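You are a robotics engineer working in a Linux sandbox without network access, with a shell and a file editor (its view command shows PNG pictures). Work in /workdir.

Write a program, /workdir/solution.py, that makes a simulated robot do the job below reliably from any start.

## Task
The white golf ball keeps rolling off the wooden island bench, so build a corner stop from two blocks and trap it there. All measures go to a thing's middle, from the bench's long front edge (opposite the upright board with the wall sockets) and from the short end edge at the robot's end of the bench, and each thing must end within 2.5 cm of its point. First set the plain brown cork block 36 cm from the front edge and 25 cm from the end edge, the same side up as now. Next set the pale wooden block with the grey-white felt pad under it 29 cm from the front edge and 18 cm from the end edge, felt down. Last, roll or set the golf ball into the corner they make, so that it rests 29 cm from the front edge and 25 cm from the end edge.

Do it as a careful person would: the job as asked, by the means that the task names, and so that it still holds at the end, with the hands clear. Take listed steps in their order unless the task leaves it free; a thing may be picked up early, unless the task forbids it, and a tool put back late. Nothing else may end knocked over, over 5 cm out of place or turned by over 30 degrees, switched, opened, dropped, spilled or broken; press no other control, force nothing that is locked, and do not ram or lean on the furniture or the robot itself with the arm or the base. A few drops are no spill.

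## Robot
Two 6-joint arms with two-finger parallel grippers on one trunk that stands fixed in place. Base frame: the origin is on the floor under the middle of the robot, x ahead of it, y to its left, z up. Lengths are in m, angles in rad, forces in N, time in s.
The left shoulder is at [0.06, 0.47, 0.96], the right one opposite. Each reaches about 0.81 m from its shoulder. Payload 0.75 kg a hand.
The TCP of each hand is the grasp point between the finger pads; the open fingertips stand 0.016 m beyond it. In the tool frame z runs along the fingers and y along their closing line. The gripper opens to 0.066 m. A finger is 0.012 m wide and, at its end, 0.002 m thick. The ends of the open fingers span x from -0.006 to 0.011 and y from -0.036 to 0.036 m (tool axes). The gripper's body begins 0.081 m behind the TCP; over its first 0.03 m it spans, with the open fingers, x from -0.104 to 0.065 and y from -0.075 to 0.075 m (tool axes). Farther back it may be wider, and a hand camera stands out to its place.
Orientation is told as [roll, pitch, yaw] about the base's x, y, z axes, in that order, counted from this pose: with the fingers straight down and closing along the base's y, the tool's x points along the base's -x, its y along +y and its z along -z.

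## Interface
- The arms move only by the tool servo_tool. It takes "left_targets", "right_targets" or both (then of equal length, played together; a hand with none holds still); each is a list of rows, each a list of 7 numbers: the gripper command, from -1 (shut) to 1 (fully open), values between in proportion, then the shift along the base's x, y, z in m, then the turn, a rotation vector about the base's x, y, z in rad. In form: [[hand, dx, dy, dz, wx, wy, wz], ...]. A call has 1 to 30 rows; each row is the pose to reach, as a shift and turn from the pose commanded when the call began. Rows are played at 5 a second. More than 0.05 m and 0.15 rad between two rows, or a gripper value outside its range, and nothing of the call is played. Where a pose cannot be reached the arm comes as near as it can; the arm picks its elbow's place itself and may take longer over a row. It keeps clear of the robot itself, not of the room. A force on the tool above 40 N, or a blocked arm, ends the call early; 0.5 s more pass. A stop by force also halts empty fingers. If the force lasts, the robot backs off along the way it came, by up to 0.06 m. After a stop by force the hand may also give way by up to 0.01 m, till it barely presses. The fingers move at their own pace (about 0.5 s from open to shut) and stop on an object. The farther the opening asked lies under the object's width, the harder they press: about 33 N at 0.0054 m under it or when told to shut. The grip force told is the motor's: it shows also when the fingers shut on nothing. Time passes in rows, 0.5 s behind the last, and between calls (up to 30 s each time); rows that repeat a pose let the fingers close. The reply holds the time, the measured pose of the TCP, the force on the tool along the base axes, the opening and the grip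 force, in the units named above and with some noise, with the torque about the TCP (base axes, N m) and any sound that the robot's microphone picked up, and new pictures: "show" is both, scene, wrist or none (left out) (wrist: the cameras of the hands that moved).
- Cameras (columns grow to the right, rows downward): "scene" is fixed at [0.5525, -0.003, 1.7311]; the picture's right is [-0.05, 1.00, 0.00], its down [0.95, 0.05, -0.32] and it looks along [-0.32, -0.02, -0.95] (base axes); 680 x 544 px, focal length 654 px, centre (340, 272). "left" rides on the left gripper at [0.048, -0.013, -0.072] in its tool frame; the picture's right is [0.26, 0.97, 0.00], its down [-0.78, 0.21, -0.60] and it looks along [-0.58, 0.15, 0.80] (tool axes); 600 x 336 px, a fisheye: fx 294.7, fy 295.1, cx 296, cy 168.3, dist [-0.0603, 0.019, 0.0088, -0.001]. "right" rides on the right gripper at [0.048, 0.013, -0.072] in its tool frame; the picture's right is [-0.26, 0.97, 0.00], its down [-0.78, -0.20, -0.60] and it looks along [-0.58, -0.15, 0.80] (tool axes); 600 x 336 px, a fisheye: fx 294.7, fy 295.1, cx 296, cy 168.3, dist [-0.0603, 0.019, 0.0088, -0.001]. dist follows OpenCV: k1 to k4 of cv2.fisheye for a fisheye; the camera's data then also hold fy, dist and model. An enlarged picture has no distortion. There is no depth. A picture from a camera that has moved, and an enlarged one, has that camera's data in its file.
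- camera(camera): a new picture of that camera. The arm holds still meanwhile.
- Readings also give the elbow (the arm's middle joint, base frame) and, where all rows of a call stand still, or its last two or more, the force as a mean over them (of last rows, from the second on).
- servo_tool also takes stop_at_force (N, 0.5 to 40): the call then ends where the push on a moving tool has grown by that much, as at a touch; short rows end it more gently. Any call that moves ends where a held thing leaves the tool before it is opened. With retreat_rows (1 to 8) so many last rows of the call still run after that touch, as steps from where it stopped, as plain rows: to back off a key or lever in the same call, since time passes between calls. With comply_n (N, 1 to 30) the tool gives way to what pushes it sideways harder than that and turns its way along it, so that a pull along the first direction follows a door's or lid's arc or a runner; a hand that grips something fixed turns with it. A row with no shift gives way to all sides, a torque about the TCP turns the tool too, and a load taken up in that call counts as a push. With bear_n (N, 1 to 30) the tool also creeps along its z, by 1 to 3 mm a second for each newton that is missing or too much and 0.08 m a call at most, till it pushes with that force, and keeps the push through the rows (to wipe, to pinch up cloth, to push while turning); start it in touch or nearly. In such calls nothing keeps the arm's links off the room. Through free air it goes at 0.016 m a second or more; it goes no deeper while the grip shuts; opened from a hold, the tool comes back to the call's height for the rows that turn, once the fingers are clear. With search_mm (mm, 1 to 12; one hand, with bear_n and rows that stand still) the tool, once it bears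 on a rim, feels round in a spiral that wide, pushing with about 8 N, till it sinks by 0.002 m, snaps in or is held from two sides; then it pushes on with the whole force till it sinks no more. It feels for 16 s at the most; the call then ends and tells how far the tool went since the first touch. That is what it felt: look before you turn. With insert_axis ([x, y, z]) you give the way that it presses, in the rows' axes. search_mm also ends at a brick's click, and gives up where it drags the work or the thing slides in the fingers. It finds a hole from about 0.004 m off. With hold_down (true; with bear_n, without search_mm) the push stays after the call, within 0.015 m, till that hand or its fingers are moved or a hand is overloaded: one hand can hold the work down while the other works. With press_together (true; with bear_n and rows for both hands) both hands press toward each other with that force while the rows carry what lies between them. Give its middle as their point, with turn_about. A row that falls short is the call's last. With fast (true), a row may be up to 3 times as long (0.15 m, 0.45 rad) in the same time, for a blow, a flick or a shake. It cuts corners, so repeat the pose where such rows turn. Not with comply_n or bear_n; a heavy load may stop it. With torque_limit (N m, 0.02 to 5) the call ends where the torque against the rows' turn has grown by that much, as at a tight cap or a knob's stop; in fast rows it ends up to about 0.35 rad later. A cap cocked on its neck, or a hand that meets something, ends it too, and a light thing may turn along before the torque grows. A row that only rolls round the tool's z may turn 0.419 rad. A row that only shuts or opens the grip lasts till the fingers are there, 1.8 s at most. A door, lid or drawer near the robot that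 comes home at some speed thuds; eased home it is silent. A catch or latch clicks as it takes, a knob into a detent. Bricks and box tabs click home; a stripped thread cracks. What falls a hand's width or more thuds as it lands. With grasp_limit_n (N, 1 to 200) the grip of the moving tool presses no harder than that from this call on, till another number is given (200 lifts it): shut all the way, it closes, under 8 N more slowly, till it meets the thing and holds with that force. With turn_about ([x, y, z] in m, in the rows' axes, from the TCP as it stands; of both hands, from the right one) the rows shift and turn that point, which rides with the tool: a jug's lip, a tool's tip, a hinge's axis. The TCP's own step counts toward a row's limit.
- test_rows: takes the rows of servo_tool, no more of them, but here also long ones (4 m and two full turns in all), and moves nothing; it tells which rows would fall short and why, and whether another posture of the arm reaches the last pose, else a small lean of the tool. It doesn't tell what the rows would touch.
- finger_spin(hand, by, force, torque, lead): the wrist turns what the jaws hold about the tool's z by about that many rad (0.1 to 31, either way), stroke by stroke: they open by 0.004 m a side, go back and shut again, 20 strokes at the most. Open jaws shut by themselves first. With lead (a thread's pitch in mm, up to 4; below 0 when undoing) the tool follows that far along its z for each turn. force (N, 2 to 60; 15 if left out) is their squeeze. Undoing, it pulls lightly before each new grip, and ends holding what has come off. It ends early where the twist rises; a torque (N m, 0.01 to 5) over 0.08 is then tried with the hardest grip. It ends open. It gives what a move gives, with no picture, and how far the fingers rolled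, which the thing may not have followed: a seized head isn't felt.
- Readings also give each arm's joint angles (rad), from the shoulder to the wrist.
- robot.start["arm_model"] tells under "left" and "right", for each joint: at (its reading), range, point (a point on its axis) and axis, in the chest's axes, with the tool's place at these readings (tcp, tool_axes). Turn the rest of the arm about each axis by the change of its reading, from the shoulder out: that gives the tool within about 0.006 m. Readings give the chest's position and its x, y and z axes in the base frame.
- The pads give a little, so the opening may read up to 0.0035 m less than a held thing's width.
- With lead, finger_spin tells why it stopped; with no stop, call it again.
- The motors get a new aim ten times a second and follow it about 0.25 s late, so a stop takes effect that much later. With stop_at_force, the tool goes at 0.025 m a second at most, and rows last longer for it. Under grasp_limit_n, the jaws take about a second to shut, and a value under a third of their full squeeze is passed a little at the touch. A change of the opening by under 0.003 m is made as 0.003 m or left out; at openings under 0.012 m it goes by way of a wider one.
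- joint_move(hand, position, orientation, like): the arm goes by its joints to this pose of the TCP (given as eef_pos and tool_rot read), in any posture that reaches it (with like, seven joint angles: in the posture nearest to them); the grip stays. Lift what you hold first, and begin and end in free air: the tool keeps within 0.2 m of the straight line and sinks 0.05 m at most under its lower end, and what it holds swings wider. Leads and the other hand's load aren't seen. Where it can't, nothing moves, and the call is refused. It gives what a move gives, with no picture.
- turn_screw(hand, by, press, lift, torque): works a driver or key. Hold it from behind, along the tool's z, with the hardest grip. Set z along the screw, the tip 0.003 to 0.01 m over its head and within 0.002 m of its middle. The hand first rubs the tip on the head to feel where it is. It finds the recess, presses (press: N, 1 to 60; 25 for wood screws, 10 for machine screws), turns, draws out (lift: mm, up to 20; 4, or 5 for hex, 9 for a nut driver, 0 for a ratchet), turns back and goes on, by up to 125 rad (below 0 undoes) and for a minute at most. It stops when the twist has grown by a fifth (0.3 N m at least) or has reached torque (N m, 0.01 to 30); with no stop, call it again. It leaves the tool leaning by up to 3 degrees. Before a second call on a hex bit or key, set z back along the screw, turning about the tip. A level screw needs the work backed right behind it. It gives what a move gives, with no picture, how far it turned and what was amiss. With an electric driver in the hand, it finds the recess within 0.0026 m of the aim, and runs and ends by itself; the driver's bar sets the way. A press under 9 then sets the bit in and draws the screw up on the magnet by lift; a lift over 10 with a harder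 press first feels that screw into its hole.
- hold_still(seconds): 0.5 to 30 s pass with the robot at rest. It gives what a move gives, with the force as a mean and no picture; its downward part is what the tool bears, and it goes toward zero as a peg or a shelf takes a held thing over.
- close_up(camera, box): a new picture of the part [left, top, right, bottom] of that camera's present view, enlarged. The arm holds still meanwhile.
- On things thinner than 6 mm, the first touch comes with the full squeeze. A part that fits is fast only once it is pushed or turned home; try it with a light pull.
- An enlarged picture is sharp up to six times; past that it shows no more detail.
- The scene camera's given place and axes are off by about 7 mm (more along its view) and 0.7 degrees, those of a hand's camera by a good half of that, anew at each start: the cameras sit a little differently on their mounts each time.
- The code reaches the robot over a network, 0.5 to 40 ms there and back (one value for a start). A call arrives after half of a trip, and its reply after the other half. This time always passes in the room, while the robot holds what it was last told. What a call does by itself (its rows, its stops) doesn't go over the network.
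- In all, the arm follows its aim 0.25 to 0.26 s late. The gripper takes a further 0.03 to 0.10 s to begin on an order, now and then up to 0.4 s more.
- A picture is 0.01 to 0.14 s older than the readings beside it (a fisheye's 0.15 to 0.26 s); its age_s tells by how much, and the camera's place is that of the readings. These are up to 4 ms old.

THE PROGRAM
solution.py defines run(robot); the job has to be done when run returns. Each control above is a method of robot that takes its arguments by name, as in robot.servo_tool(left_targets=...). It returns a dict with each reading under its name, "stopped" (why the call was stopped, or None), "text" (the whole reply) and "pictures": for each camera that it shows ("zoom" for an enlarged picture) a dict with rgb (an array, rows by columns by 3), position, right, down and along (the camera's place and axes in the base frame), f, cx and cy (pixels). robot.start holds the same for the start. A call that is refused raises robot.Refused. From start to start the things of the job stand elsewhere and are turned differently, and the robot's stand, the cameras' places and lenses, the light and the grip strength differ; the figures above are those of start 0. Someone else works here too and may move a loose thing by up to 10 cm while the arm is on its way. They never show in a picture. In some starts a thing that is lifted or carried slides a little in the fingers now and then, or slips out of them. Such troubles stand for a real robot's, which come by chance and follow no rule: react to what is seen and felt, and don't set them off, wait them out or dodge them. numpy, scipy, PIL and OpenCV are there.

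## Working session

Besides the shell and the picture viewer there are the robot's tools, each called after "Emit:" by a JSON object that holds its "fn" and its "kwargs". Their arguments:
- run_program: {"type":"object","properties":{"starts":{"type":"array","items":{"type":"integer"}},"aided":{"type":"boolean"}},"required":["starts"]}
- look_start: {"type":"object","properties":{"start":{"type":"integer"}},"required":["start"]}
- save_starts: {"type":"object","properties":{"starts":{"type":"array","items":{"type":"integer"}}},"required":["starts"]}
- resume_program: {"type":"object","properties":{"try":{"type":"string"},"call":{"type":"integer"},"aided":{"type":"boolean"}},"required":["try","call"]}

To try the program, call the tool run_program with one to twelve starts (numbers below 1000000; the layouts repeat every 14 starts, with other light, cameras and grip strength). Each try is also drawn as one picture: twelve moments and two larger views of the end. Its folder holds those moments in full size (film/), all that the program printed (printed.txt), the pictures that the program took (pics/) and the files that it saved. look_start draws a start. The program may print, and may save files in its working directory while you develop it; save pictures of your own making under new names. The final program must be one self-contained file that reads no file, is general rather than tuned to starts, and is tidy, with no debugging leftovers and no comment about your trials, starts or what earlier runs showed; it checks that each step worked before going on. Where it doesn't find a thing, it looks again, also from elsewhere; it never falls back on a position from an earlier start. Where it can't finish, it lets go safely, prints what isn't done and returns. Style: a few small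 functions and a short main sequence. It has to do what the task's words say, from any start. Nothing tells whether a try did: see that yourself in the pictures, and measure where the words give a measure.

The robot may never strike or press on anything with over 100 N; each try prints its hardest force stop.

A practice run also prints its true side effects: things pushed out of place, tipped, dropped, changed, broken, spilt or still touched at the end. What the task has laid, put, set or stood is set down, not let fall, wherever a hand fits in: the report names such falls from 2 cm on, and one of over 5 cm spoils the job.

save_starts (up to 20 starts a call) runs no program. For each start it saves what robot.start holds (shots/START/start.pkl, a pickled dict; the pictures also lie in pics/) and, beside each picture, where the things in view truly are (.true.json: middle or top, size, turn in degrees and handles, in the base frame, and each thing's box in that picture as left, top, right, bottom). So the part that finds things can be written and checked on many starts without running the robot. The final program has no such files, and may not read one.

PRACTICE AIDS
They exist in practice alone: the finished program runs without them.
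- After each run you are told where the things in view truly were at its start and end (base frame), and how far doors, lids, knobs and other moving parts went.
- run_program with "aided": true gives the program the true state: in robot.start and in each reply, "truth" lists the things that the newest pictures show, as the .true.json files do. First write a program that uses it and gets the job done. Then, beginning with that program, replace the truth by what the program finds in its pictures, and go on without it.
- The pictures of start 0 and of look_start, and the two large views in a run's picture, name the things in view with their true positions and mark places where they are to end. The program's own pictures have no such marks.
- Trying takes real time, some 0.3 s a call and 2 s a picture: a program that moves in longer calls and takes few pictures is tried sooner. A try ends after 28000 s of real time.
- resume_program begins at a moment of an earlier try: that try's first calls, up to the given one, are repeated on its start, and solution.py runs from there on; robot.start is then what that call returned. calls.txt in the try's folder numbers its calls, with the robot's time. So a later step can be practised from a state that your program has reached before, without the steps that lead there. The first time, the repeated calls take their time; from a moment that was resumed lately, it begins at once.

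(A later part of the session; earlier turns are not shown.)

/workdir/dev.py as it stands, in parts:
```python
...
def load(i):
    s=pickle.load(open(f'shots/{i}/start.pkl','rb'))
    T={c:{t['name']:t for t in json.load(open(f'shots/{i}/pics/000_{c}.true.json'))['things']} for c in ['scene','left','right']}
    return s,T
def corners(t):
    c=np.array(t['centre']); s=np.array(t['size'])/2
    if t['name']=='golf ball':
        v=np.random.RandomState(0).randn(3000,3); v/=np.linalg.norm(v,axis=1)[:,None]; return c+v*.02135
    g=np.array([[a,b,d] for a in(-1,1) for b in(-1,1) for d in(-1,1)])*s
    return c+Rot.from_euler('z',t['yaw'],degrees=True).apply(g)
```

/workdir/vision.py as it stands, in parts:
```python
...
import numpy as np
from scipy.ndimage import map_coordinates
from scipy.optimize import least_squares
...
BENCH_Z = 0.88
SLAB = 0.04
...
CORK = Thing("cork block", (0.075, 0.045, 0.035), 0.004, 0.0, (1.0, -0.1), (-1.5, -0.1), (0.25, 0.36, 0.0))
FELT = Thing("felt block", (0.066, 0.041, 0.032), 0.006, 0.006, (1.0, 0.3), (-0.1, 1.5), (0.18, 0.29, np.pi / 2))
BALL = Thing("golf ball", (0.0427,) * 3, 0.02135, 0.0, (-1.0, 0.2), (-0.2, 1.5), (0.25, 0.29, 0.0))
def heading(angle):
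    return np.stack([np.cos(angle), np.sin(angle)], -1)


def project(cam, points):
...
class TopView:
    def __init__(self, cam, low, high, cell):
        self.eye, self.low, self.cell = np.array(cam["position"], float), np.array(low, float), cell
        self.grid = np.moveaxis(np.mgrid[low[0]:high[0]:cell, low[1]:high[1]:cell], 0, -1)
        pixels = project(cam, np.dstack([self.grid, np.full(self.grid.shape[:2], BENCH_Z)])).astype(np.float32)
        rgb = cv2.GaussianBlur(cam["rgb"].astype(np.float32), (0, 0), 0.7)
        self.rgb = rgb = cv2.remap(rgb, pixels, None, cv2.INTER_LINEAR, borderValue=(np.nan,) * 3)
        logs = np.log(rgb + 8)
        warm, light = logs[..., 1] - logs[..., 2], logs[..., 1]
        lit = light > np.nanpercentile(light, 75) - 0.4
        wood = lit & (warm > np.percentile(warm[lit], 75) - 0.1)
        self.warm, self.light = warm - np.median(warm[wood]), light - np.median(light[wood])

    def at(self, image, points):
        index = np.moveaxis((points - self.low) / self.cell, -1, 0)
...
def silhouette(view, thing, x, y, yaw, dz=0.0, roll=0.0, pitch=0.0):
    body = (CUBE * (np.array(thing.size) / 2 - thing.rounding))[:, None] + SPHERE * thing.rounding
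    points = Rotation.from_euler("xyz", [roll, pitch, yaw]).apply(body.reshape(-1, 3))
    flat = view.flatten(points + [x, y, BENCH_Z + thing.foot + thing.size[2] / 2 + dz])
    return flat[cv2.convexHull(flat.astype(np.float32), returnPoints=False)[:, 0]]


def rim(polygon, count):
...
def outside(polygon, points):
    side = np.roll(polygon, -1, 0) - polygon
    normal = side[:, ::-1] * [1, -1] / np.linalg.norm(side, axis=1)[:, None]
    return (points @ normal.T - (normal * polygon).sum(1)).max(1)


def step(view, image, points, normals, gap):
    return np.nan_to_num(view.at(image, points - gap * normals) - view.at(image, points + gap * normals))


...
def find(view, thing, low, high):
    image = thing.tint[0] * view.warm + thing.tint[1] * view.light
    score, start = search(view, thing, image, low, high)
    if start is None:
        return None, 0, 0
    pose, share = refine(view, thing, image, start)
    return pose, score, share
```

View /workdir/pics/m.png

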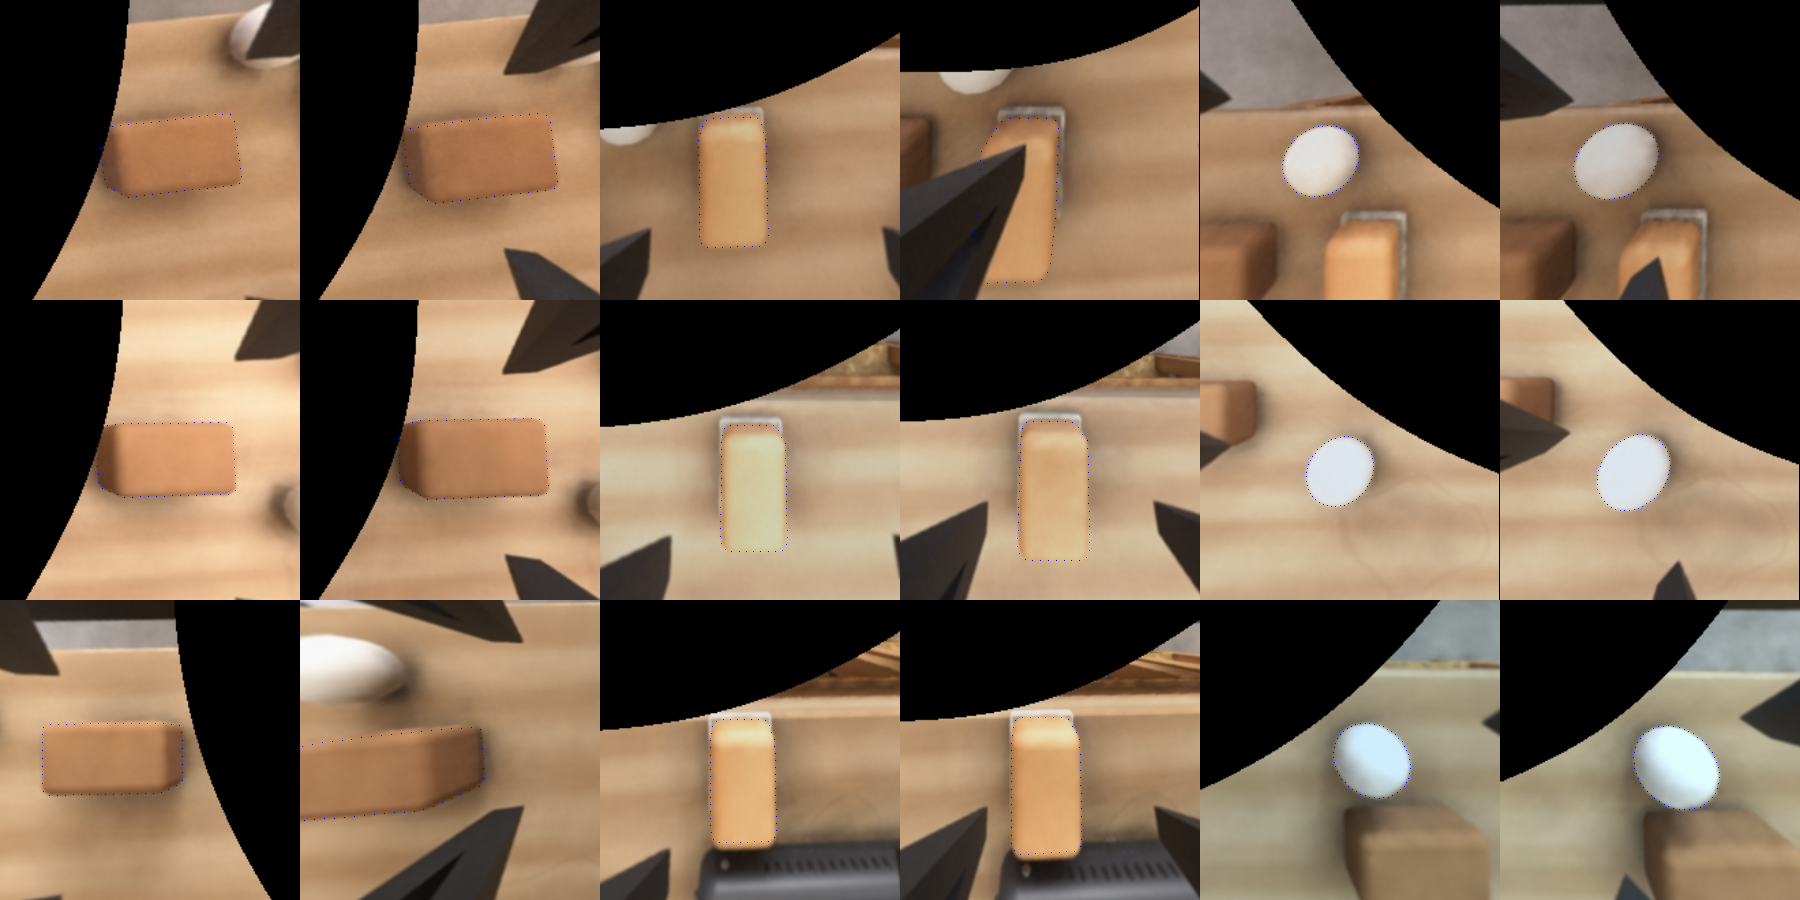

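```bash
cd /workdir; cat > t7.py <<'E'
from dev import *
from PIL import Image
from vision import project
np.set_printoptions(precision=1,suppress=True,linewidth=200)
R0=np.diag([-1,1,-1.])
def toolR(s,h): return Rot.from_euler('xyz',s[h+'_tool_rot']).as_matrix()@R0
out=[]
for h in ['left','right']:
  row=[]
  for i in [0,3,13]:
    s,T=load(i); p=s['pictures'][h]; R=toolR(s,h); t=np.array(s[h+'_eef_pos'])
    if i==0: print(h,(p['position']-t)@R*1e3,s[h+'_gripper_width'])
    im=cv2.resize(p['rgb'],None,fx=2,fy=2,interpolation=cv2.INTER_CUBIC)
    for sy in(-1,1):
      for x,col in((-.006,(255,0,0)),(.006,(0,255,0))):
        for y in (.033,.036):
          u=project(p,t+R@[x,sy*y,.016]); cv2.circle(im,tuple(int(a) for a in u*2+.5),2,col,-1)
    row.append(im[120:480,300:900])
  out.append(np.hstack(row))
Image.fromarray((255*(np.vstack(out)/255)**.7).astype(np.uint8)).save('pics/m.png')
for h in ['left','right']:
  print(h,[ (load(i)[0]['pictures'][h]['f'],load(i)[0]['pictures'][h]['cx']) for i in range(6)])
  print([np.round((load(i)[0]['pictures'][h]['position']-load(i)[0][h+'_eef_pos'])@toolR(load(i)[0],h)*1e3,1) for i in range(8)])
E
python3 t7.py
```

```text
left [ 47.7 -12.4 -72.2] 0.066
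right [ 47.7  14.2 -72.9] 0.066
left [(294.7, 296.0), (294.7, 296.0), (294.7, 296.0), (294.7, 296.0), (294.7, 296.0), (294.7, 296.0)]
[array([ 47.7, -12.4, -72.2]), array([ 49.3, -13.2, -72.2]), array([ 48.6, -12. , -72.4]), array([ 48.3, -13.7, -72.6]), array([ 48.9, -12.6, -71.9]), array([ 47.7, -13.5, -72.2]), array([ 47.8, -13.2, -72.5]), array([ 47. , -13.1, -72.3])]
right [(294.7, 296.0), (294.7, 296.0), (294.7, 296.0), (294.7, 296.0), (294.7, 296.0), (294.7, 296.0)]
[array([ 47.7,  14.2, -72.9]), array([ 49.4,  11.4, -72.6]), array([ 49.3,  13.5, -72.9]), array([ 47.7,  11.6, -73. ]), array([ 49.9,  12.4, -72.8]), array([ 47.1,  11.6, -73. ]), array([ 47.1,  12.9, -72.6]), array([ 46.3,  13.2, -72.6])]
```

View /workdir/pics/m.png

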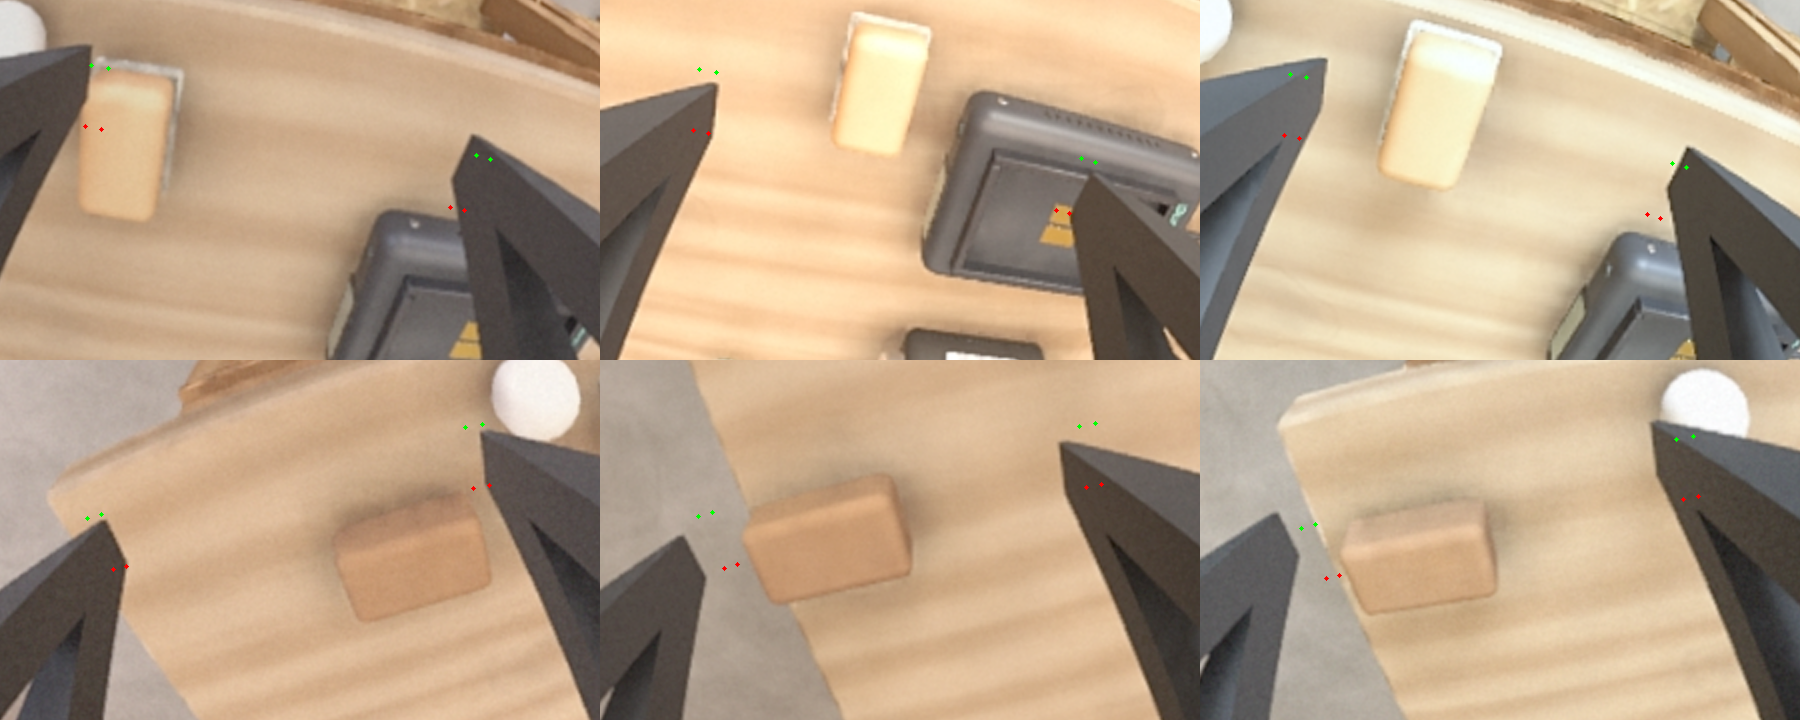

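```bash
cd /workdir; cat > t8.py <<'E'
from dev import *
from vision import project, product, map_coordinates
from scipy.optimize import minimize
np.set_printoptions(precision=2,suppress=True,linewidth=200)
R0=np.diag([-1,1,-1.])
def toolR(s,h): return Rot.from_euler('xyz',s[h+'_tool_rot']).as_matrix()@R0
D=[]
for i in range(60):
    s,T=load(i)
    for h in ['left','right']:
        p=dict(s['pictures'][h]); R=toolR(s,h)
        for k in ['right','down','along']: p[k]=p[k]@R
        p['position']=np.array([.048,-.013 if h=='left' else .013,-.072])
        D.append((h,p,np.log(cv2.GaussianBlur(p['rgb'][...,0].astype(np.float32),(0,0),1)+8)))
def model(m):
    xa,xb,z,y,ox,oy,ix=m
    A=np.array([xa,y,z]);B=np.array([xb,y,z])
    ring=np.array([A+.03*np.array([ox,oy,-1]),A,B,B+.03*np.array([ix,0,-1])])
    return [ring*[1,s,1] for s in(1,-1)]
def score(d,m,offs,gap=2.):
    h,p,im=d; tot=0
    for ring,sg in zip(model(m),(1,-1)):
        u=project(p,ring+offs[:,None])
        a,b=u[:,:-1,None],u[:,1:,None]
        n=(b-a)[...,::-1]*[1,-1]; n=-sg*n/np.linalg.norm(n,axis=-1,keepdims=True)
        q=a+(b-a)*np.linspace(.1,.9,8)[:,None]
        at=lambda q: map_coordinates(im,[q[...,1],q[...,0]],order=1,mode='nearest')
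        tot=tot+np.clip((at(q+gap*n)-at(q-gap*n)),-1.2,1.2).mean((1,2))
    return tot/2
G=np.array(list(product(range(-6,7),repeat=3)))
def fit(d,m):
    o=np.zeros(3)
    for st,gap in((.002,5),(.0005,2)):
        offs=o+G*st; sc=score(d,m,offs,gap); o=offs[sc.argmax()]
    return o,sc.max()
m=np.array([.005,-.005,.016,.033,.15,.45,-.15])
for it in range(5):
    F=[fit(d,m) for d in D]; O=np.array([f[0] for f in F])
    print(m*1000,'score',np.mean([f[1] for f in F]),'mean',np.median(O[0::2],0)*1e3,np.median(O[1::2],0)*1e3,'sd',O.std(0)*1e3,flush=True)
    if it==4: break
    sc=np.array([.001,.001,.001,.001,.05,.05,.05])
    r=minimize(lambda x:-sum(score(d,m+x*sc,o[None],3 if it<2 else 2)[0] for d,o in zip(D[:40],O)),np.zeros(7),method='Powell',options=dict(maxfev=500))
    m=m+r.x*sc; mo=np.median(O,0); m[:2]+=mo[0]; m[2]+=mo[2]
print(np.sort([f[1] for f in F])[:20], np.abs(O).max(0)*1e3)
print(O[:30].T*1e3)
E
time python3 t8.py
```

```text
[   5.   -5.   16.   33.  150.  450. -150.] score 0.68963104 mean [ 3.5 -0.5  2. ] [4.   0.25 1.5 ] sd [3.43 2.98 4.23]
[   8.02   -2.05   17.61   33.16  208.75  459.75 -158.03] score 0.7680039 mean [ 0.  -0.5  0.5] [0.25 0.   0.  ] sd [3.42 3.   4.29]
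[   7.88   -2.19   18.04   33.14  209.37  459.74 -154.35] score 0.7676534 mean [ 0.  -0.5  0. ] [ 0.5   0.25 -0.5 ] sd [3.43 3.01 4.34]
[   8.03   -1.98   17.49   33.14  205.19  451.86 -163.05] score 0.7697833 mean [ 0.  -0.5  0.5] [0.5  0.25 0.  ] sd [3.38 3.   4.21]
[   8.04   -1.97   17.45   33.14  205.56  451.03 -162.45] score 0.7698823 mean [ 0.  -0.5  0.5] [0.5  0.25 0.  ] sd [3.38 3.   4.22]
[0.47 0.52 0.52 0.52 0.53 0.54 0.54 0.55 0.56 0.56 0.57 0.58 0.58 0.58 0.59 0.59 0.59 0.59 0.6  0.6 ] [10.   8.  11.5]
[[ 2.5 -1.5 -2.   0.  -7.5  0.  -2.5 -1.5  4.5  2.5  0.5  2.5 -0.5  5.5 -4.   4.  -4.5  5.5 -1.5  4.   0.5 -6.   1.  -3.  -1.  -4.5  0.   1.5  6.   3. ]
 [-3.5  1.   1.5  0.5  1.5  6.5  1.5 -3.   1.  -2.5  0.5  2.   1.5  5.   1.5  2.  -0.5  2.   1.5  0.  -2.  -2.   0.  -2.  -2.   3.   1.5 -4.  -0.5  2. ]
 [-2.  -3.   3.5 -4.5  2.5 -3.  -4.  -5.   1.  -0.5 -3.  -2.5 -1.5 -4.5  3.  -9.   0.  -0.5 -1.5 -6.5 -2.5  5.  -5.5  2.5  2.  -2.   1.  -2.5 -8.5  0. ]]
real	0m16.751s
user	0m16.526s
sys	0m0.397s
```

```bash
cd /workdir; cat >> vision.py <<'E'


def find_bench(view):
    tint = view.warm + 0.15 * view.light
    wood = (np.abs(view.warm) < 0.13) & (view.light > -0.45)
    run = np.arange(0.005, 0.5, 0.003)
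    stretches = [run < 0.07, run < 0.5]

    def fitness(corners, angle):
        axes, score = heading(np.array([angle, angle + np.pi / 2])), 0
        for along, inward in (axes, axes[::-1]):
            points = corners[:, None] + run[:, None] * along
            drop = np.tanh(step(view, tint, points, -inward, 0.003) / 0.2)
            drop *= np.nan_to_num(view.at(wood * 1.0, points + 0.012 * inward))
            score = score + sum(drop[:, part].mean(1) for part in stretches)
        return score / 4

    solid = cv2.morphologyEx(wood.astype(np.float32), cv2.MORPH_OPEN, np.ones((9, 9)))
    spots = view.grid[::2, ::2].reshape(-1, 2)
    near = lambda du, dv: np.nan_to_num(view.at(cv2.blur(solid, (9, 9)), spots + [du, dv]))
    rank = near(0.02, 0.02) - near(-0.02, 0.02) - near(0.02, -0.02) - near(-0.02, -0.02)
    spots = spots[rank > 0.3]
    if not len(spots):
        return None, 0
    angles = np.arange(-0.2, 0.21, 0.02)
    for size in (0.001, 0.0005, 0):
        scores = np.array([fitness(spots, a) for a in angles])
        a, s = np.unravel_index(scores.argmax(), scores.shape)
        angle, corner = angles[a], spots[s]
        spots, angles = corner + size * np.array(list(product(range(-5, 6), repeat=2))), angle + 3 * size * np.arange(-5, 6)
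    axes = heading(np.array([angle, angle + np.pi / 2]))
    overhang = np.maximum(axes @ (corner - view.eye[:2]), 0) * SLAB / (view.eye[2] - BENCH_Z)
    return np.r_[corner + overhang @ axes, angle], scores.max()
E
cat > t9.py <<'E'
from dev import *
from vision import *
import time,sys
np.set_printoptions(precision=1,suppress=True,linewidth=200)
N={CORK:'waxing cork',FELT:'felt block',BALL:'golf ball'}
def one(tag,p,A):
    ch=A['pack charger']['centre']; o=np.array([ch[0]-.15,ch[1]-.543])
    t0=time.time()
    v=TopView(p,(.12,-.5),(.8,.45),.0015)
    b,sc=find_bench(v)
    if b is None: print(tag,'none'); return
    ax=heading(np.array([b[2],b[2]+np.pi/2]))
    s=f"{tag} eye{p['position'][0]:5.2f} {sc:.2f} {(b[:2]-o)*1e3} {np.degrees(b[2]):.1f} |"
    for th,n in N.items():
        pose,score,share=find(v,th,b[:2]-.0,b[:2]+[.35,.55])
        if pose is None: s+=' none |'; continue
        e=(ax@(pose[:2]-b[:2])-(np.array(A[n]['centre'][:2])-o))*1e3
        s+=f" {e[0]:.0f},{e[1]:.0f} {score:.2f} {share:.2f} |"
    print(s,'%.1fs'%(time.time()-t0),flush=True)
if __name__=='__main__':
  for i in range(60):
    s,T=load(i); A={}; [A.update(T[k]) for k in T]
    one(i,s['pictures']['scene'],A)
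E
python3 t9.py
```

```text
0 eye 0.55 0.63 [12.   3.5] 1.0 | -2,-7 0.83 0.97 | -2,-6 1.00 1.00 | 1,-6 1.00 0.80 | 1.8s
1 eye-0.03 0.43 [204.3  -3.7] 1.0 | -54,380 0.55 0.33 | 14,253 0.58 0.00 | -88,265 0.38 0.17 | 2.3s
2 eye 0.54 0.54 [15. -6.] -0.3 | -25,-11 0.82 0.86 | -28,-7 1.00 0.94 | -21,-7 1.00 1.00 | 1.8s
3 eye 0.54 0.51 [22.  -4.5] 1.3 | -16,-7 0.73 0.62 | -4,-8 0.99 0.99 | -15,-5 1.00 1.00 | 2.0s
4 eye 0.46 0.47 [  3.5 212.7] -0.5 | -37,87 0.52 0.49 | -2,-215 0.99 0.94 | -3,-215 1.00 1.00 | 2.2s
5 eye 0.39 0.62 [-2.5 13.5] -0.0 | 1,-6 0.80 0.64 | 0,-4 1.00 1.00 | -1,-4 1.00 0.80 | 2.5s
6 eye 0.46 0.63 [-10.  -2.] -0.3 | 1,-6 0.87 1.00 | 1,-1 1.00 0.99 | 1,-2 1.00 1.00 | 2.2s
7 eye-0.15 0.42 [ 3.4 20.6] 0.3 | 191,230 0.63 0.40 | -5,-6 1.00 0.99 | -4,-5 1.00 1.00 | 3.1s
8 eye 0.50 0.66 [ 6. 18.] -0.5 | -3,-6 0.86 0.99 | 4,-15 1.00 0.81 | -2,-5 1.00 1.00 | 2.2s
9 eye 0.51 0.59 [47.5 -3.5] 0.7 | -44,-13 0.90 0.94 | -43,-9 1.00 1.00 | 49,44 0.38 0.40 | 2.1s
10 eye 0.54 0.49 [63.  4.] -0.8 | -46,-1 0.97 1.00 | -51,2 0.88 0.63 | -46,-1 1.00 1.00 | 2.0s
11 eye 0.52 0.52 [-1.  13.5] 0.2 | -1,-6 0.74 0.94 | -4,-5 1.00 1.00 | -1,-5 1.00 1.00 | 2.2s
12 eye 0.51 0.64 [10.  -3.5] 0.6 | -1,-4 0.91 1.00 | -2,-2 1.00 1.00 | 298,248 0.89 0.29 | 2.1s
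13 eye 0.31 0.53 [-0. -2.] -0.0 | 3,-4 0.64 0.42 | 1,-5 1.00 0.88 | -0,-3 1.00 1.00 | 2.2s
14 eye 0.29 0.57 [  9.7 183.5] -0.0 | -1,-174 0.67 0.90 | -1,-173 1.00 1.00 | -1,-174 1.00 1.00 | 2.3s
15 eye 0.30 0.59 [  8. 166.] -0.9 | 110,204 0.51 0.00 | 1,-169 1.00 0.86 | -0,-168 1.00 1.00 | 2.2s
16 eye 0.45 0.59 [  4.6 218.4] -0.8 | -113,-155 0.51 0.00 | -3,-229 1.00 0.98 | -3,-227 1.00 1.00 | 2.3s
17 eye 0.50 0.68 [-12.   6.] -0.2 | -0,-4 0.91 1.00 | 3,-4 1.00 1.00 | 276,248 0.72 0.23 | 2.2s
18 eye 0.49 0.56 [9.5 3. ] 0.3 | 0,-3 0.88 0.99 | -1,6 0.98 0.99 | 3,-2 1.00 1.00 | 2.2s
19 eye 0.53 0.52 [19.  4.] 1.0 | -17,-7 0.92 0.97 | -16,-0 1.00 0.99 | -15,-1 1.00 0.72 | 1.9s
20 eye 0.37 0.50 [-15. 168.] -0.3 | -53,158 0.61 0.44 | 4,-165 0.99 0.82 | 3,-161 1.00 1.00 | 2.5s
21 eye 0.39 0.52 [ 4. -5.] 0.3 | -6,-7 0.87 0.99 | 4,-453 0.76 0.39 | -7,-5 1.00 0.82 | 2.5s
22 eye 0.51 0.65 [-28.5   6.5] -0.4 | 2,-2 0.78 1.00 | 20,-26 1.00 0.49 | 3,-1 1.00 1.00 | 2.2s
23 eye 0.53 0.51 [ 6.5 37.5] 0.2 | 1,-44 0.76 0.92 | -5,-44 0.97 0.89 | -2,-44 1.00 0.99 | 2.0s
24 eye 0.38 0.55 [ 8.5 -1. ] 1.7 | -1,-4 0.70 0.92 | -1,-2 1.00 0.72 | -4,-2 1.00 0.92 | 2.3s
25 eye 0.14 0.43 [248.  503.9] -1.1 | -24,-144 0.49 0.00 | -64,-266 0.65 0.34 | 329,141 0.40 0.46 | 1.9s
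26 eye 0.49 0.69 [-9.5  1. ] 0.5 | 2,-6 0.81 0.94 | 1,-3 0.99 0.99 | 3,-3 1.00 0.81 | 2.2s
27 eye 0.53 0.70 [-1.5  9.5] -0.7 | -1,-4 0.94 1.00 | 1,-9 1.00 0.97 | -1,-4 1.00 0.87 | 2.1s
28 eye 0.42 0.46 [  2.2 533.7] -0.8 | 136,-147 0.41 0.00 | 105,-192 0.68 0.00 | 162,-72 0.48 0.46 | 1.3s
29 eye 0.49 0.61 [-7.5 83.5] 0.3 | 1,-94 0.88 1.00 | -1,-93 0.99 0.81 | -1,-93 1.00 1.00 | 2.0s
30 eye 0.52 0.67 [-6.  6.] -0.3 | 1,-2 0.90 0.93 | 1,-0 1.00 1.00 | -1,-1 1.00 1.00 | 2.1s
31 eye 0.51 0.56 [ 12.5 319.5] -0.6 | -131,-8 0.46 0.00 | 1,-328 1.00 1.00 | 45,-99 0.38 0.56 | 1.5s
32 eye 0.34 0.46 [ 36.2 176.9] 12.7 | -7,99 0.51 0.22 | 18,-159 0.85 0.89 | -4,-182 1.00 1.00 | 2.5s
33 eye 0.43 0.52 [ 12.5 127.5] -0.3 | 25,217 0.45 0.00 | -1,-125 1.00 1.00 | -0,-127 1.00 0.77 | 2.3s
34 eye 0.53 0.60 [ -1. -18.] 1.3 | 1,-2 0.85 1.00 | 1,2 1.00 0.98 | 1,-1 1.00 1.00 | 2.1s
35 eye 0.01 0.44 [-69.9 241. ] -0.3 | -54,93 0.72 0.51 | 72,-250 0.98 1.00 | 6,84 0.58 0.59 | 2.6s
36 eye 0.27 0.58 [0.  7.5] -0.3 | 2,-4 0.61 0.76 | 0,-6 0.87 0.80 | -1,-5 1.00 1.00 | 2.1s
37 eye 0.49 0.61 [52.5  3. ] -0.0 | -53,-13 0.71 0.90 | -52,-6 1.00 0.98 | 6,348 0.42 0.00 | 1.9s
38 eye 0.46 0.55 [ 0.5 -0.5] 0.7 | -3,-8 0.87 1.00 | -2,-8 0.99 0.83 | -3,-7 1.00 0.84 | 2.2s
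39 eye 0.42 0.56 [ 8. 45.] -0.0 | 1,-63 0.62 0.98 | -2,-58 1.00 0.92 | -1,-57 1.00 1.00 | 1.9s
40 eye 0.35 0.48 [101.8 143.1] 12.0 | 197,297 0.47 0.00 | -63,-300 0.56 0.29 | 273,103 0.90 0.00 | 2.1s
41 eye 0.55 0.66 [-4.5 -6.5] -0.2 | 3,-2 0.95 1.00 | 3,-3 1.00 0.99 | -1,-0 1.00 0.81 | 2.1s
42 eye 0.58 0.58 [  6.5 -13.5] -0.4 | -1,-3 0.92 1.00 | -2,0 1.00 0.91 | -2,-1 1.00 0.77 | 1.9s
43 eye 0.30 0.52 [  0. 116.] -0.6 | 39,204 0.59 0.22 | 0,-126 1.00 0.86 | 0,-126 1.00 1.00 | 2.3s
44 eye 0.32 0.46 [ 41.5 135. ] 11.0 | -33,-122 0.61 0.67 | -1,-139 0.99 1.00 | -20,-141 1.00 1.00 | 2.4s
45 eye 0.54 0.66 [-5.5 19.5] -0.0 | -1,-6 0.93 1.00 | 1,-3 1.00 0.99 | -0,-4 0.45 0.48 | 2.3s
46 eye 0.47 0.73 [ 6.5 17.7] -0.0 | 1,-4 0.92 0.99 | -1,-4 1.00 0.96 | -0,-4 1.00 1.00 | 2.8s
47 eye 0.37 0.46 [ -6.  139.5] -0.4 | 57,197 0.46 0.00 | 1,-144 0.92 0.73 | -1,-144 1.00 0.81 | 3.1s
48 eye 0.52 0.66 [ 9.5 13.5] -0.0 | 0,-4 0.92 1.00 | 3,-1 0.99 1.00 | 0,-2 1.00 1.00 | 2.3s
49 eye 0.32 0.50 [-13.  454.5] -3.5 | -11,-214 0.48 0.43 | 5,-466 1.00 0.94 | -3,-111 0.33 0.30 | 1.6s
50 eye 0.70 0.58 [  8.  -22.5] -0.0 | -3,-4 0.94 0.78 | -21,9 0.88 0.93 | -4,-2 0.96 1.00 | 2.6s
51 eye 0.52 0.54 [ 4. 52.] -0.7 | -3,-46 0.84 0.97 | -3,-44 0.98 0.93 | -2,-44 1.00 0.96 | 2.6s
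52 eye 0.42 0.53 [15.5 -1.5] -0.0 | -2,-5 0.93 0.98 | -2,-5 0.98 1.00 | -3,-11 1.00 1.00 | 2.3s
53 eye 0.64 0.62 [ 6.5 16. ] 0.1 | 0,-5 0.67 0.92 | -3,-5 1.00 0.97 | -1,-5 1.00 1.00 | 2.8s
54 eye 0.62 0.60 [-22.    4.5] 0.3 | 2,-2 0.87 0.96 | -6,6 0.95 0.87 | 314,279 0.64 0.42 | 3.0s
55 eye 0.30 0.63 [-8.5 15.5] 0.5 | -1,-4 0.85 1.00 | -1,-9 0.95 1.00 | -0,-3 1.00 1.00 | 2.5s
56 eye 0.32 0.59 [ 7.5 12. ] -0.0 | 1,-8 0.57 0.84 | 1,-10 1.00 1.00 | -0,-10 1.00 1.00 | 2.8s
57 eye 0.11 0.44 [-9.4  9.9] -1.2 | 2,-13 0.92 1.00 | -6,-6 1.00 1.00 | -1,-8 1.00 1.00 | 2.3s
58 eye 0.37 0.52 [ 5.  -1.5] 0.1 | 0,-2 0.66 0.80 | -1,-1 1.00 1.00 | -1,-2 1.00 1.00 | 2.6s
59 eye 0.41 0.49 [ 3.5 62.5] 0.2 | -31,269 0.49 0.48 | -1,-74 1.00 1.00 | -1,-74 1.00 1.00 | 2.6s
```

```bash
cd /workdir; python3 - <<'E'
s=open('vision.py').read()
s=s[:s.index('def find_bench')]+'''def edge_votes(view, points, outward):
    wood = lambda d: np.nan_to_num(view.at(view.wood, points + d * outward))
    drop = np.tanh(step(view, view.warm + 0.15 * view.light, points, outward, 0.003) / 0.2)
    return drop * wood(-0.012), np.maximum(wood(0.02), wood(0.05))


def find_bench(view):
    middle = view.grid.mean((0, 1))
    run, offsets = np.arange(-0.4, 0.4, 0.004), np.arange(-0.45, 0.45, 0.001)
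    front, end = {}, {}
    for angle in np.arange(-0.25, 0.25, 0.005):
        u, v = heading(np.array([angle, angle + np.pi / 2]))
        drop, beyond = edge_votes(view, middle + offsets[:, None, None] * v + run[:, None] * u, -v)
        front[angle] = (drop - beyond).sum(1)
        drop, _ = edge_votes(view, middle + offsets[:, None, None] * u + run[:, None] * v, -u)
        end[angle] = drop.sum(1)
    angle = max(front, key=lambda a: front[a].max() + end[a].max())
    u, v = axes = heading(np.array([angle, angle + np.pi / 2]))
    on_front = middle + offsets[front[angle].argmax()] * v + offsets[:, None] * u
    drop, beyond = edge_votes(view, on_front[:, None] + np.arange(0.005, 0.07, 0.002)[:, None] * v, -u)
    near_corner = (drop - beyond).mean(1)
    best = np.argmax(near_corner + end[angle] / 100)
    overhang = np.maximum(axes @ (on_front[best] - view.eye[:2]), 0) * SLAB / (view.eye[2] - BENCH_Z)
    return np.r_[on_front[best] + overhang @ axes, angle], (front[angle].max(), end[angle][best], near_corner[best])
'''
s=s.replace('''light - np.median(light[wood])
''','''light - np.median(light[wood])
        self.wood = ((self.warm > -0.1) & (self.light > -0.5)).astype(np.float32)
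''')
open('vision.py','w').write(s)
s=open('t9.py').read()
s=s.replace("{sc:.2f} {(b","{sc[0]:.0f} {sc[1]:.0f} {sc[2]:.2f} {(b")
s=s.replace("    for th,n in N.items():","    for th,n in list(N.items())[:1]:")
open('t9.py','w').write(s)
E
python3 t9.py
```

```text
0 eye 0.55 55 104 0.72 [11.5  3.5] 0.9 | -2,-7 0.82 0.94 | 7.9s
1 eye-0.03 71 72 0.00 [-8.8 -4.4] 0.6 | 17,10 0.69 0.56 | 8.2s
2 eye 0.54 70 102 0.14 [-3.8 -5.1] -0.6 | -7,-12 0.80 0.88 | 7.8s
3 eye 0.54 35 92 0.00 [ 7.9 -1.3] -0.9 | -4,-5 0.70 0.62 | 8.2s
4 eye 0.46 19 29 0.66 [54.8  1.8] 0.0 | -53,-4 0.86 0.77 | 8.2s
5 eye 0.39 76 73 0.65 [-2.2 13.8] 0.0 | 1,-6 0.81 0.66 | 8.3s
6 eye 0.46 80 101 0.56 [-9.8 -1.1] -0.6 | 1,-6 0.88 1.00 | 8.4s
7 eye-0.15 74 83 0.00 [-75.7  18.9] 0.6 | -58,-78 0.64 0.30 | 8.5s
8 eye 0.50 47 94 0.80 [ 5.4 17.8] -0.6 | -2,-5 0.88 0.99 | 8.1s
9 eye 0.51 72 18 0.84 [47.6 -3.7] 0.9 | -43,-13 0.90 0.94 | 7.8s
10 eye 0.54 45 15 0.84 [63.2  3.2] -0.6 | -45,-1 0.98 1.00 | 7.6s
11 eye 0.52 65 91 0.24 [-1.2 13.8] 0.0 | -1,-5 0.73 0.94 | 7.8s
12 eye 0.51 38 91 0.82 [10.3 -3.3] 0.6 | -1,-5 0.91 1.00 | 8.1s
13 eye 0.31 72 76 0.63 [-0.2 -1.2] 0.0 | 3,-5 0.63 0.41 | 8.1s
14 eye 0.29 23 40 0.77 [237.1  11.4] -0.3 | 74,148 0.40 0.00 | 7.6s
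15 eye 0.30 64 73 0.00 [ 7.2 -0.2] -0.6 | 16,10 0.66 0.46 | 8.2s
16 eye 0.45 9 89 0.87 [ 4.5 -6.2] -0.3 | -2,-4 0.79 1.00 | 8.0s
17 eye 0.50 46 106 0.79 [-13.7   7. ] -0.6 | 1,-4 0.88 1.00 | 8.4s
18 eye 0.49 24 80 0.75 [8.8 3.8] 0.0 | 1,-3 0.92 0.97 | 8.3s
19 eye 0.53 68 92 0.14 [2.2 4.7] 0.6 | -0,-7 0.92 0.96 | 8.1s
20 eye 0.37 12 13 0.86 [191.9   7.8] -0.3 | 56,318 0.43 0.00 | 7.7s
21 eye 0.39 68 67 0.48 [ 3.3 -6.3] 0.6 | -4,-6 0.88 0.99 | 8.1s
22 eye 0.51 52 112 0.75 [-28.7   7.1] -0.6 | 2,-2 0.77 0.99 | 8.1s
23 eye 0.53 45 95 0.48 [ 5.8 -3.2] 0.0 | 2,-3 0.81 0.90 | 8.1s
24 eye 0.38 80 68 0.23 [4.8 0.6] 1.1 | 0,-5 0.71 0.91 | 8.1s
25 eye 0.14 46 80 0.00 [-25.5   0.6] 0.3 | 37,-0 0.69 0.91 | 8.4s
26 eye 0.49 97 98 0.69 [-10.    1.6] 0.3 | 2,-6 0.80 0.93 | 8.1s
27 eye 0.53 37 110 0.95 [-2.2  9.6] -0.9 | -0,-4 0.91 1.00 | 8.0s
28 eye 0.42 11 76 0.22 [3.8 2.8] 0.0 | -1,-4 0.72 0.94 | 8.0s
29 eye 0.49 34 86 0.29 [-8.  -6.2] -0.3 | 1,-3 0.93 1.00 | 8.4s
30 eye 0.52 66 103 0.77 [-6.5  5.8] -0.3 | 1,-2 0.90 0.93 | 8.6s
31 eye 0.51 60 115 0.41 [12.4 -9.3] -0.3 | 1,-9 0.89 0.96 | 8.6s
32 eye 0.34 36 21 0.39 [6.9 4.6] 1.4 | -0,-5 0.86 0.88 | 8.5s
33 eye 0.43 61 90 0.23 [11.5  4.7] -0.3 | 2,-6 0.84 0.97 | 8.6s
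34 eye 0.53 62 101 0.56 [ -0.9 -17.5] 1.1 | 1,-2 0.86 1.00 | 8.0s
35 eye 0.01 59 99 0.00 [-72.2  -2.4] -0.6 | 74,-4 0.67 0.87 | 8.7s
36 eye 0.27 74 43 0.69 [-0.5  7.8] -0.3 | 1,-5 0.61 0.74 | 8.2s
37 eye 0.49 72 27 0.78 [52.8  2.8] 0.0 | -54,-13 0.71 0.90 | 7.9s
38 eye 0.46 42 70 0.60 [-1.   0.7] 0.3 | -3,-9 0.91 0.99 | 8.1s
39 eye 0.42 49 115 0.36 [ 7.8 -7.2] 0.0 | 1,-11 0.62 0.99 | 8.1s
40 eye 0.35 48 44 0.08 [-2.  -1.6] 1.4 | -5,-34 0.59 0.51 | 8.0s
41 eye 0.55 30 106 0.85 [-5.3 -6.4] -0.3 | 3,-2 0.93 1.00 | 7.9s
42 eye 0.58 66 124 0.62 [  6.1 -13.7] -0.6 | -1,-3 0.89 1.00 | 8.2s
43 eye 0.30 35 62 0.00 [-1.9 -7.1] -0.6 | 3,-8 0.83 1.00 | 8.3s
44 eye 0.32 21 14 0.45 [27.8 10.8] 0.0 | -29,17 0.61 0.66 | 7.9s
45 eye 0.54 54 95 0.81 [-5.2 18.8] 0.0 | -1,-5 0.93 1.00 | 7.8s
46 eye 0.47 63 107 0.93 [ 6.8 19. ] 0.0 | 1,-5 0.90 0.99 | 8.1s
47 eye 0.37 46 45 0.19 [208.3   0.8] -0.6 | -114,408 0.41 0.00 | 7.7s
48 eye 0.52 62 95 0.71 [ 8.6 13.8] -0.3 | 0,-3 0.94 1.00 | 7.9s
49 eye 0.32 32 26 0.35 [ 26.6 -25.5] -0.9 | -40,6 0.85 1.00 | 8.0s
50 eye 0.70 55 82 0.65 [  7.8 -22.2] 0.0 | -3,-4 0.94 0.78 | 8.2s
51 eye 0.52 51 104 0.64 [ 3.1 12.8] -0.9 | -3,-7 0.83 0.97 | 7.9s
52 eye 0.42 37 113 0.71 [15.8 -2.2] 0.0 | -2,-5 0.93 0.99 | 7.9s
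53 eye 0.64 56 93 0.71 [ 5.8 15.8] 0.0 | 0,-5 0.67 0.91 | 7.8s
54 eye 0.62 58 85 0.67 [-22.    4.6] 0.3 | 2,-2 0.87 0.96 | 8.0s
55 eye 0.30 75 57 0.70 [-8.4 15.1] 0.6 | -1,-4 0.84 1.00 | 8.2s
56 eye 0.32 71 78 0.48 [ 7.8 11.8] 0.0 | 2,-10 0.58 0.88 | 8.3s
57 eye 0.11 79 -4 0.49 [-13.   8.] -0.6 | 7,-12 0.92 1.00 | 7.7s
58 eye 0.37 36 65 0.74 [ 5.  -1.3] 0.3 | 1,-2 0.66 0.79 | 8.0s
59 eye 0.41 73 80 0.03 [ 4.1 -8.3] 0.3 | 0,-7 0.88 0.81 | 7.9s
```

```bash
cd /workdir; python3 - <<'E'
s=open('vision.py').read()
s=s[:s.index('def edge_votes')]+'''def edge_votes(view, outward):
    wood = lambda d: np.nan_to_num(view.at(view.wood, view.grid + d * outward))
    drop = np.maximum(step(view, view.warm, view.grid, outward, 0.003) / 0.15, step(view, view.light, view.grid, outward, 0.003) / 0.5)
    return np.tanh(drop) * wood(-0.012), np.maximum(wood(0.02), wood(0.05))


def line_sums(view, votes, direction):
    index = (view.grid @ direction).ravel() / 0.001 + 1500
    return gaussian_filter1d(np.bincount(index.round().astype(int), votes.ravel(), 3000), 1.2) * view.cell ** 2 / 0.001


def find_bench(view):
    front, past_front = edge_votes(view, np.array([0, -1]))
    end, past_end = edge_votes(view, np.array([-1, 0]))
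    angle = max(np.arange(-0.25, 0.25, 0.003), key=lambda a: line_sums(view, front - past_front, heading(a + np.pi / 2)).max() + line_sums(view, end, heading(a)).max())
    u, v = axes = heading(np.array([angle, angle + np.pi / 2]))
    front = line_sums(view, front - past_front, v)
    across = (front.argmax() - 1500) * 0.001
    strip = np.abs(view.grid @ v - across - 0.04) < 0.035
    near_corner, whole = line_sums(view, (end - past_end) * strip, u), line_sums(view, end * (view.grid @ v > across), u)
    best = np.argmax(near_corner + 0.1 * whole)
    corner = np.array([(best - 1500) * 0.001, across])
    corner += np.maximum(corner - axes @ view.eye[:2], 0) * SLAB / (view.eye[2] - BENCH_Z)
    return np.r_[corner @ axes, angle], (front.max()*1e3, whole[best]*1e3, near_corner[best]/.07)
'''
s=s.replace('import map_coordinates','import gaussian_filter1d, map_coordinates')
open('vision.py','w').write(s)
E
python3 t9.py | awk '{printf "%s%s", $0, (NR%2?"   ##   ":"\n")}' | sed 's/ | [0-9.]*s//g'
cat > t10.py <<'E'
from dev import *
from vision import *
import dataclasses
np.set_printoptions(precision=1,suppress=True,linewidth=200)
for th,n in [(FELT,'felt block'),(CORK,'waxing cork')]:
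  D=[]
  for i in range(60):
    s,T=load(i)
    for c in ['left','right']:
        if n not in T[c]: continue
        ce=np.array(T[c][n]['centre'])
        v=TopView(s['pictures'][c],ce[:2]-.15,ce[:2]+.15,.001)
        pose,sc,sh=find(v,th,ce[:2]-.04,ce[:2]+.04)
        if pose is None or sh<.8: continue
        image=th.tint[0]*v.warm+th.tint[1]*v.light
        P,Nn=rim(silhouette(v,th,*pose),90); rays=P[:,None]+np.arange(-.003,.003,.00025)[:,None]*Nn[:,None]
        st=step(v,image,rays,Nn[:,None],.0015); e=rays[np.arange(90),st.argmax(1)]
        ok=(st.max(1)>.04)&(v.at(v.light,e+.004*Nn)>-.75)
        v.rgb=v.warm=v.light=v.grid=v.wood=None
        D.append((v,pose,e[ok]))
  D=D[:36]
  top=th.foot+th.size[2]
  def mk(m): return dataclasses.replace(th,size=(m[0],m[1],m[2]),rounding=m[3],foot=top-m[2])
  def res(x):
    t=mk(x[:4]); out=[]
    for (v,p,e),q in zip(D,x[4:].reshape(-1,6)): out+= [outside(silhouette(v,t,*q),e)/.001,[q[3]/.006,q[4]/.04,q[5]/.04]]
    return np.concatenate(out)
  from scipy.linalg import block_diag
  sp=block_diag(*[np.ones((len(e)+3,6)) for v,p,e in D]); sp=np.c_[np.ones((len(sp),4)),sp]
  x0=np.r_[th.size,th.rounding,np.concatenate([p for v,p,e in D])]
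  r=least_squares(res,x0,jac_sparsity=sp,loss='soft_l1',x_scale='jac',max_nfev=40)
  print(n,len(D),r.x[:4]*1e3,np.median(np.abs(res(x0))),np.median(np.abs(r.fun)),'dz,roll,pitch',np.mean(r.x[4:].reshape(-1,6)[:,3:],0)*[1e3,57,57])
E
time python3 t10.py
```

```text
0 eye 0.55 239 478 0.75 [11.   4.4] 0.6 | -2,-7 0.79 0.94   ##   1 eye-0.03 293 286 0.55 [15.2 -6.3] 0.8 | -33,28 0.68 0.90
2 eye 0.54 304 122 0.69 [15.2 -5.7] -0.6 | -26,-11 0.81 0.86   ##   3 eye 0.54 145 134 0.52 [22.4 -2.6] -0.7 | -18,-5 0.71 0.62
4 eye 0.46 83 160 0.77 [55.7  1.7] -0.1 | -54,-4 0.85 0.74   ##   5 eye 0.39 312 350 0.63 [-1.3 13.8] -0.1 | 0,-6 0.81 0.64
6 eye 0.46 321 491 0.55 [-9.  -1.7] -0.4 | 0,-6 0.91 1.00   ##   7 eye-0.15 327 418 0.71 [ 1.9 20. ] 0.5 | 194,230 0.62 0.40
8 eye 0.50 186 449 0.80 [ 6.4 17.4] -0.6 | -3,-5 0.84 0.99   ##   9 eye 0.51 300 127 0.84 [47.8 -4. ] 1.0 | -43,-13 0.91 0.96
10 eye 0.54 182 95 0.87 [63.3  2.9] -0.6 | -45,-1 0.98 1.00   ##   11 eye 0.52 256 425 0.22 [-0.5 13.5] 0.1 | -1,-6 0.73 0.94
12 eye 0.51 154 441 0.80 [10.1 -3.2] 0.6 | -1,-5 0.91 1.00   ##   13 eye 0.31 313 342 0.66 [-0.2 -0.3] -0.1 | 3,-6 0.63 0.40
14 eye 0.29 99 159 0.71 [237.3  10.5] -0.1 | 73,147 0.40 0.00   ##   15 eye 0.30 284 118 0.60 [215.8  -2.5] -0.1 | -93,368 0.51 0.00
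16 eye 0.45 38 349 0.85 [ 4.9 -6. ] -0.2 | -2,-4 0.81 1.00   ##   17 eye 0.50 193 489 0.78 [-13.7   6.6] -0.6 | 1,-4 0.88 1.00
18 eye 0.49 103 375 0.84 [9.5 4.5] 0.1 | -0,-4 0.89 0.98   ##   19 eye 0.53 278 87 0.68 [19.   4.9] 0.6 | -17,-7 0.91 0.97
20 eye 0.37 53 99 0.85 [191.    8.6] -0.1 | 58,317 0.42 0.00   ##   21 eye 0.39 297 334 0.48 [ 3.3 -6. ] 0.5 | -5,-6 0.88 0.98
22 eye 0.51 209 542 0.86 [-26.9   6.4] -0.4 | 4,-2 0.81 1.00   ##   23 eye 0.53 203 414 0.51 [ 6.6 -3.5] 0.1 | 1,-3 0.79 0.94
24 eye 0.38 347 327 0.45 [ 8.5 -0.1] 1.3 | -3,-5 0.70 0.93   ##   25 eye 0.14 196 270 0.70 [11.9  1.7] -0.1 | -2,0 0.69 0.90
26 eye 0.49 432 488 0.72 [-8.8  0.9] 0.5 | 1,-5 0.83 0.97   ##   27 eye 0.53 153 445 0.99 [-0.2  9.5] -0.6 | -2,-4 0.94 1.00
28 eye 0.42 45 377 0.20 [3.7 2.7] -0.1 | -1,-4 0.72 0.98   ##   29 eye 0.49 137 421 0.29 [-4.9 -7.3] 0.6 | -1,-3 0.94 1.00
30 eye 0.52 265 463 0.75 [-4.3  4.8] -0.1 | -0,-1 0.83 0.93   ##   31 eye 0.51 271 540 0.48 [ 13.7 -10.3] -0.1 | -0,-9 0.92 0.96
32 eye 0.34 157 205 0.35 [5.2 6. ] 0.5 | 1,-4 0.86 0.92   ##   33 eye 0.43 257 413 0.18 [12.7  3.7] -0.1 | 2,-5 0.82 0.97
34 eye 0.53 245 427 0.52 [ -0.  -17.1] 1.1 | -0,-3 0.90 1.00   ##   35 eye 0.01 249 394 0.76 [ 5.  -3.8] -0.4 | -3,-4 0.66 0.87
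36 eye 0.27 309 163 0.65 [0.7 7.7] -0.1 | 1,-5 0.60 0.74   ##   37 eye 0.49 321 133 0.85 [51.6  2.6] 0.1 | -52,-13 0.72 0.90
38 eye 0.46 166 362 0.55 [0.4 0.2] 0.3 | -4,-8 0.89 0.99   ##   39 eye 0.42 220 545 0.40 [ 7.7 -7.3] -0.1 | 1,-11 0.62 0.98
40 eye 0.35 198 78 0.42 [88.5  0.7] 1.3 | -113,-10 0.65 0.40   ##   41 eye 0.55 124 442 0.93 [-3.2 -6.3] -0.1 | -1,-3 0.94 1.00
42 eye 0.58 275 576 0.67 [  7.  -14.2] -0.4 | -2,-2 0.94 1.00   ##   43 eye 0.30 147 258 0.00 [-0.7 -9. ] -0.2 | 3,-7 0.83 1.00
44 eye 0.32 86 84 0.47 [27.7 10.7] -0.1 | -29,17 0.61 0.66   ##   45 eye 0.54 226 406 0.82 [-5.3 19.8] -0.1 | -1,-6 0.93 1.00
46 eye 0.47 288 508 0.98 [ 8.3 17.5] 0.3 | -1,-4 0.93 0.99   ##   47 eye 0.37 191 208 0.21 [208.1  -0.2] -0.4 | -113,412 0.41 0.00
48 eye 0.52 240 420 0.76 [10.7 13.7] -0.1 | -1,-4 0.87 1.00   ##   49 eye 0.32 133 129 0.45 [ 28.2 -26.5] -0.9 | -42,12 0.85 1.00
50 eye 0.70 227 448 0.70 [  6.7 -22.3] -0.1 | -2,-4 0.94 0.78   ##   51 eye 0.52 219 462 0.72 [ 2.8 12.9] -0.9 | -3,-6 0.82 0.97
52 eye 0.42 151 472 0.70 [13.7 -3.3] -0.1 | -0,-8 0.95 0.94   ##   53 eye 0.64 256 480 0.76 [ 4.7 16.7] -0.1 | 1,-6 0.65 0.91
54 eye 0.62 237 465 0.89 [-21.5   5.5] 0.1 | 2,-3 0.86 0.97   ##   55 eye 0.30 311 218 0.67 [-8.3 15.3] 0.5 | -1,-4 0.84 1.00
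56 eye 0.32 313 321 0.52 [ 7.5 11.6] 0.1 | 2,-10 0.58 0.88   ##   57 eye 0.11 329 292 0.67 [-5.6  7.5] -0.6 | -1,-12 0.93 1.00
58 eye 0.37 142 377 0.81 [ 6.4 -1.7] 0.3 | -1,-2 0.68 0.80   ##   59 eye 0.41 311 65 0.62 [78.7 -7.3] -0.1 | -75,-9 0.88 0.80
felt block 36 [68.6 39.4 30.9  7.5] 0.5000000000000004 0.2572097698186823 dz,roll,pitch [-0.5 -0.3 -0.4]
waxing cork 36 [75.  44.7 36.2  7.1] 0.250000000000028 0.2475704765788067 dz,roll,pitch [-0.5 -0.1 -0.4]
real	0m25.534s
user	0m25.139s
sys	0m0.523s
```

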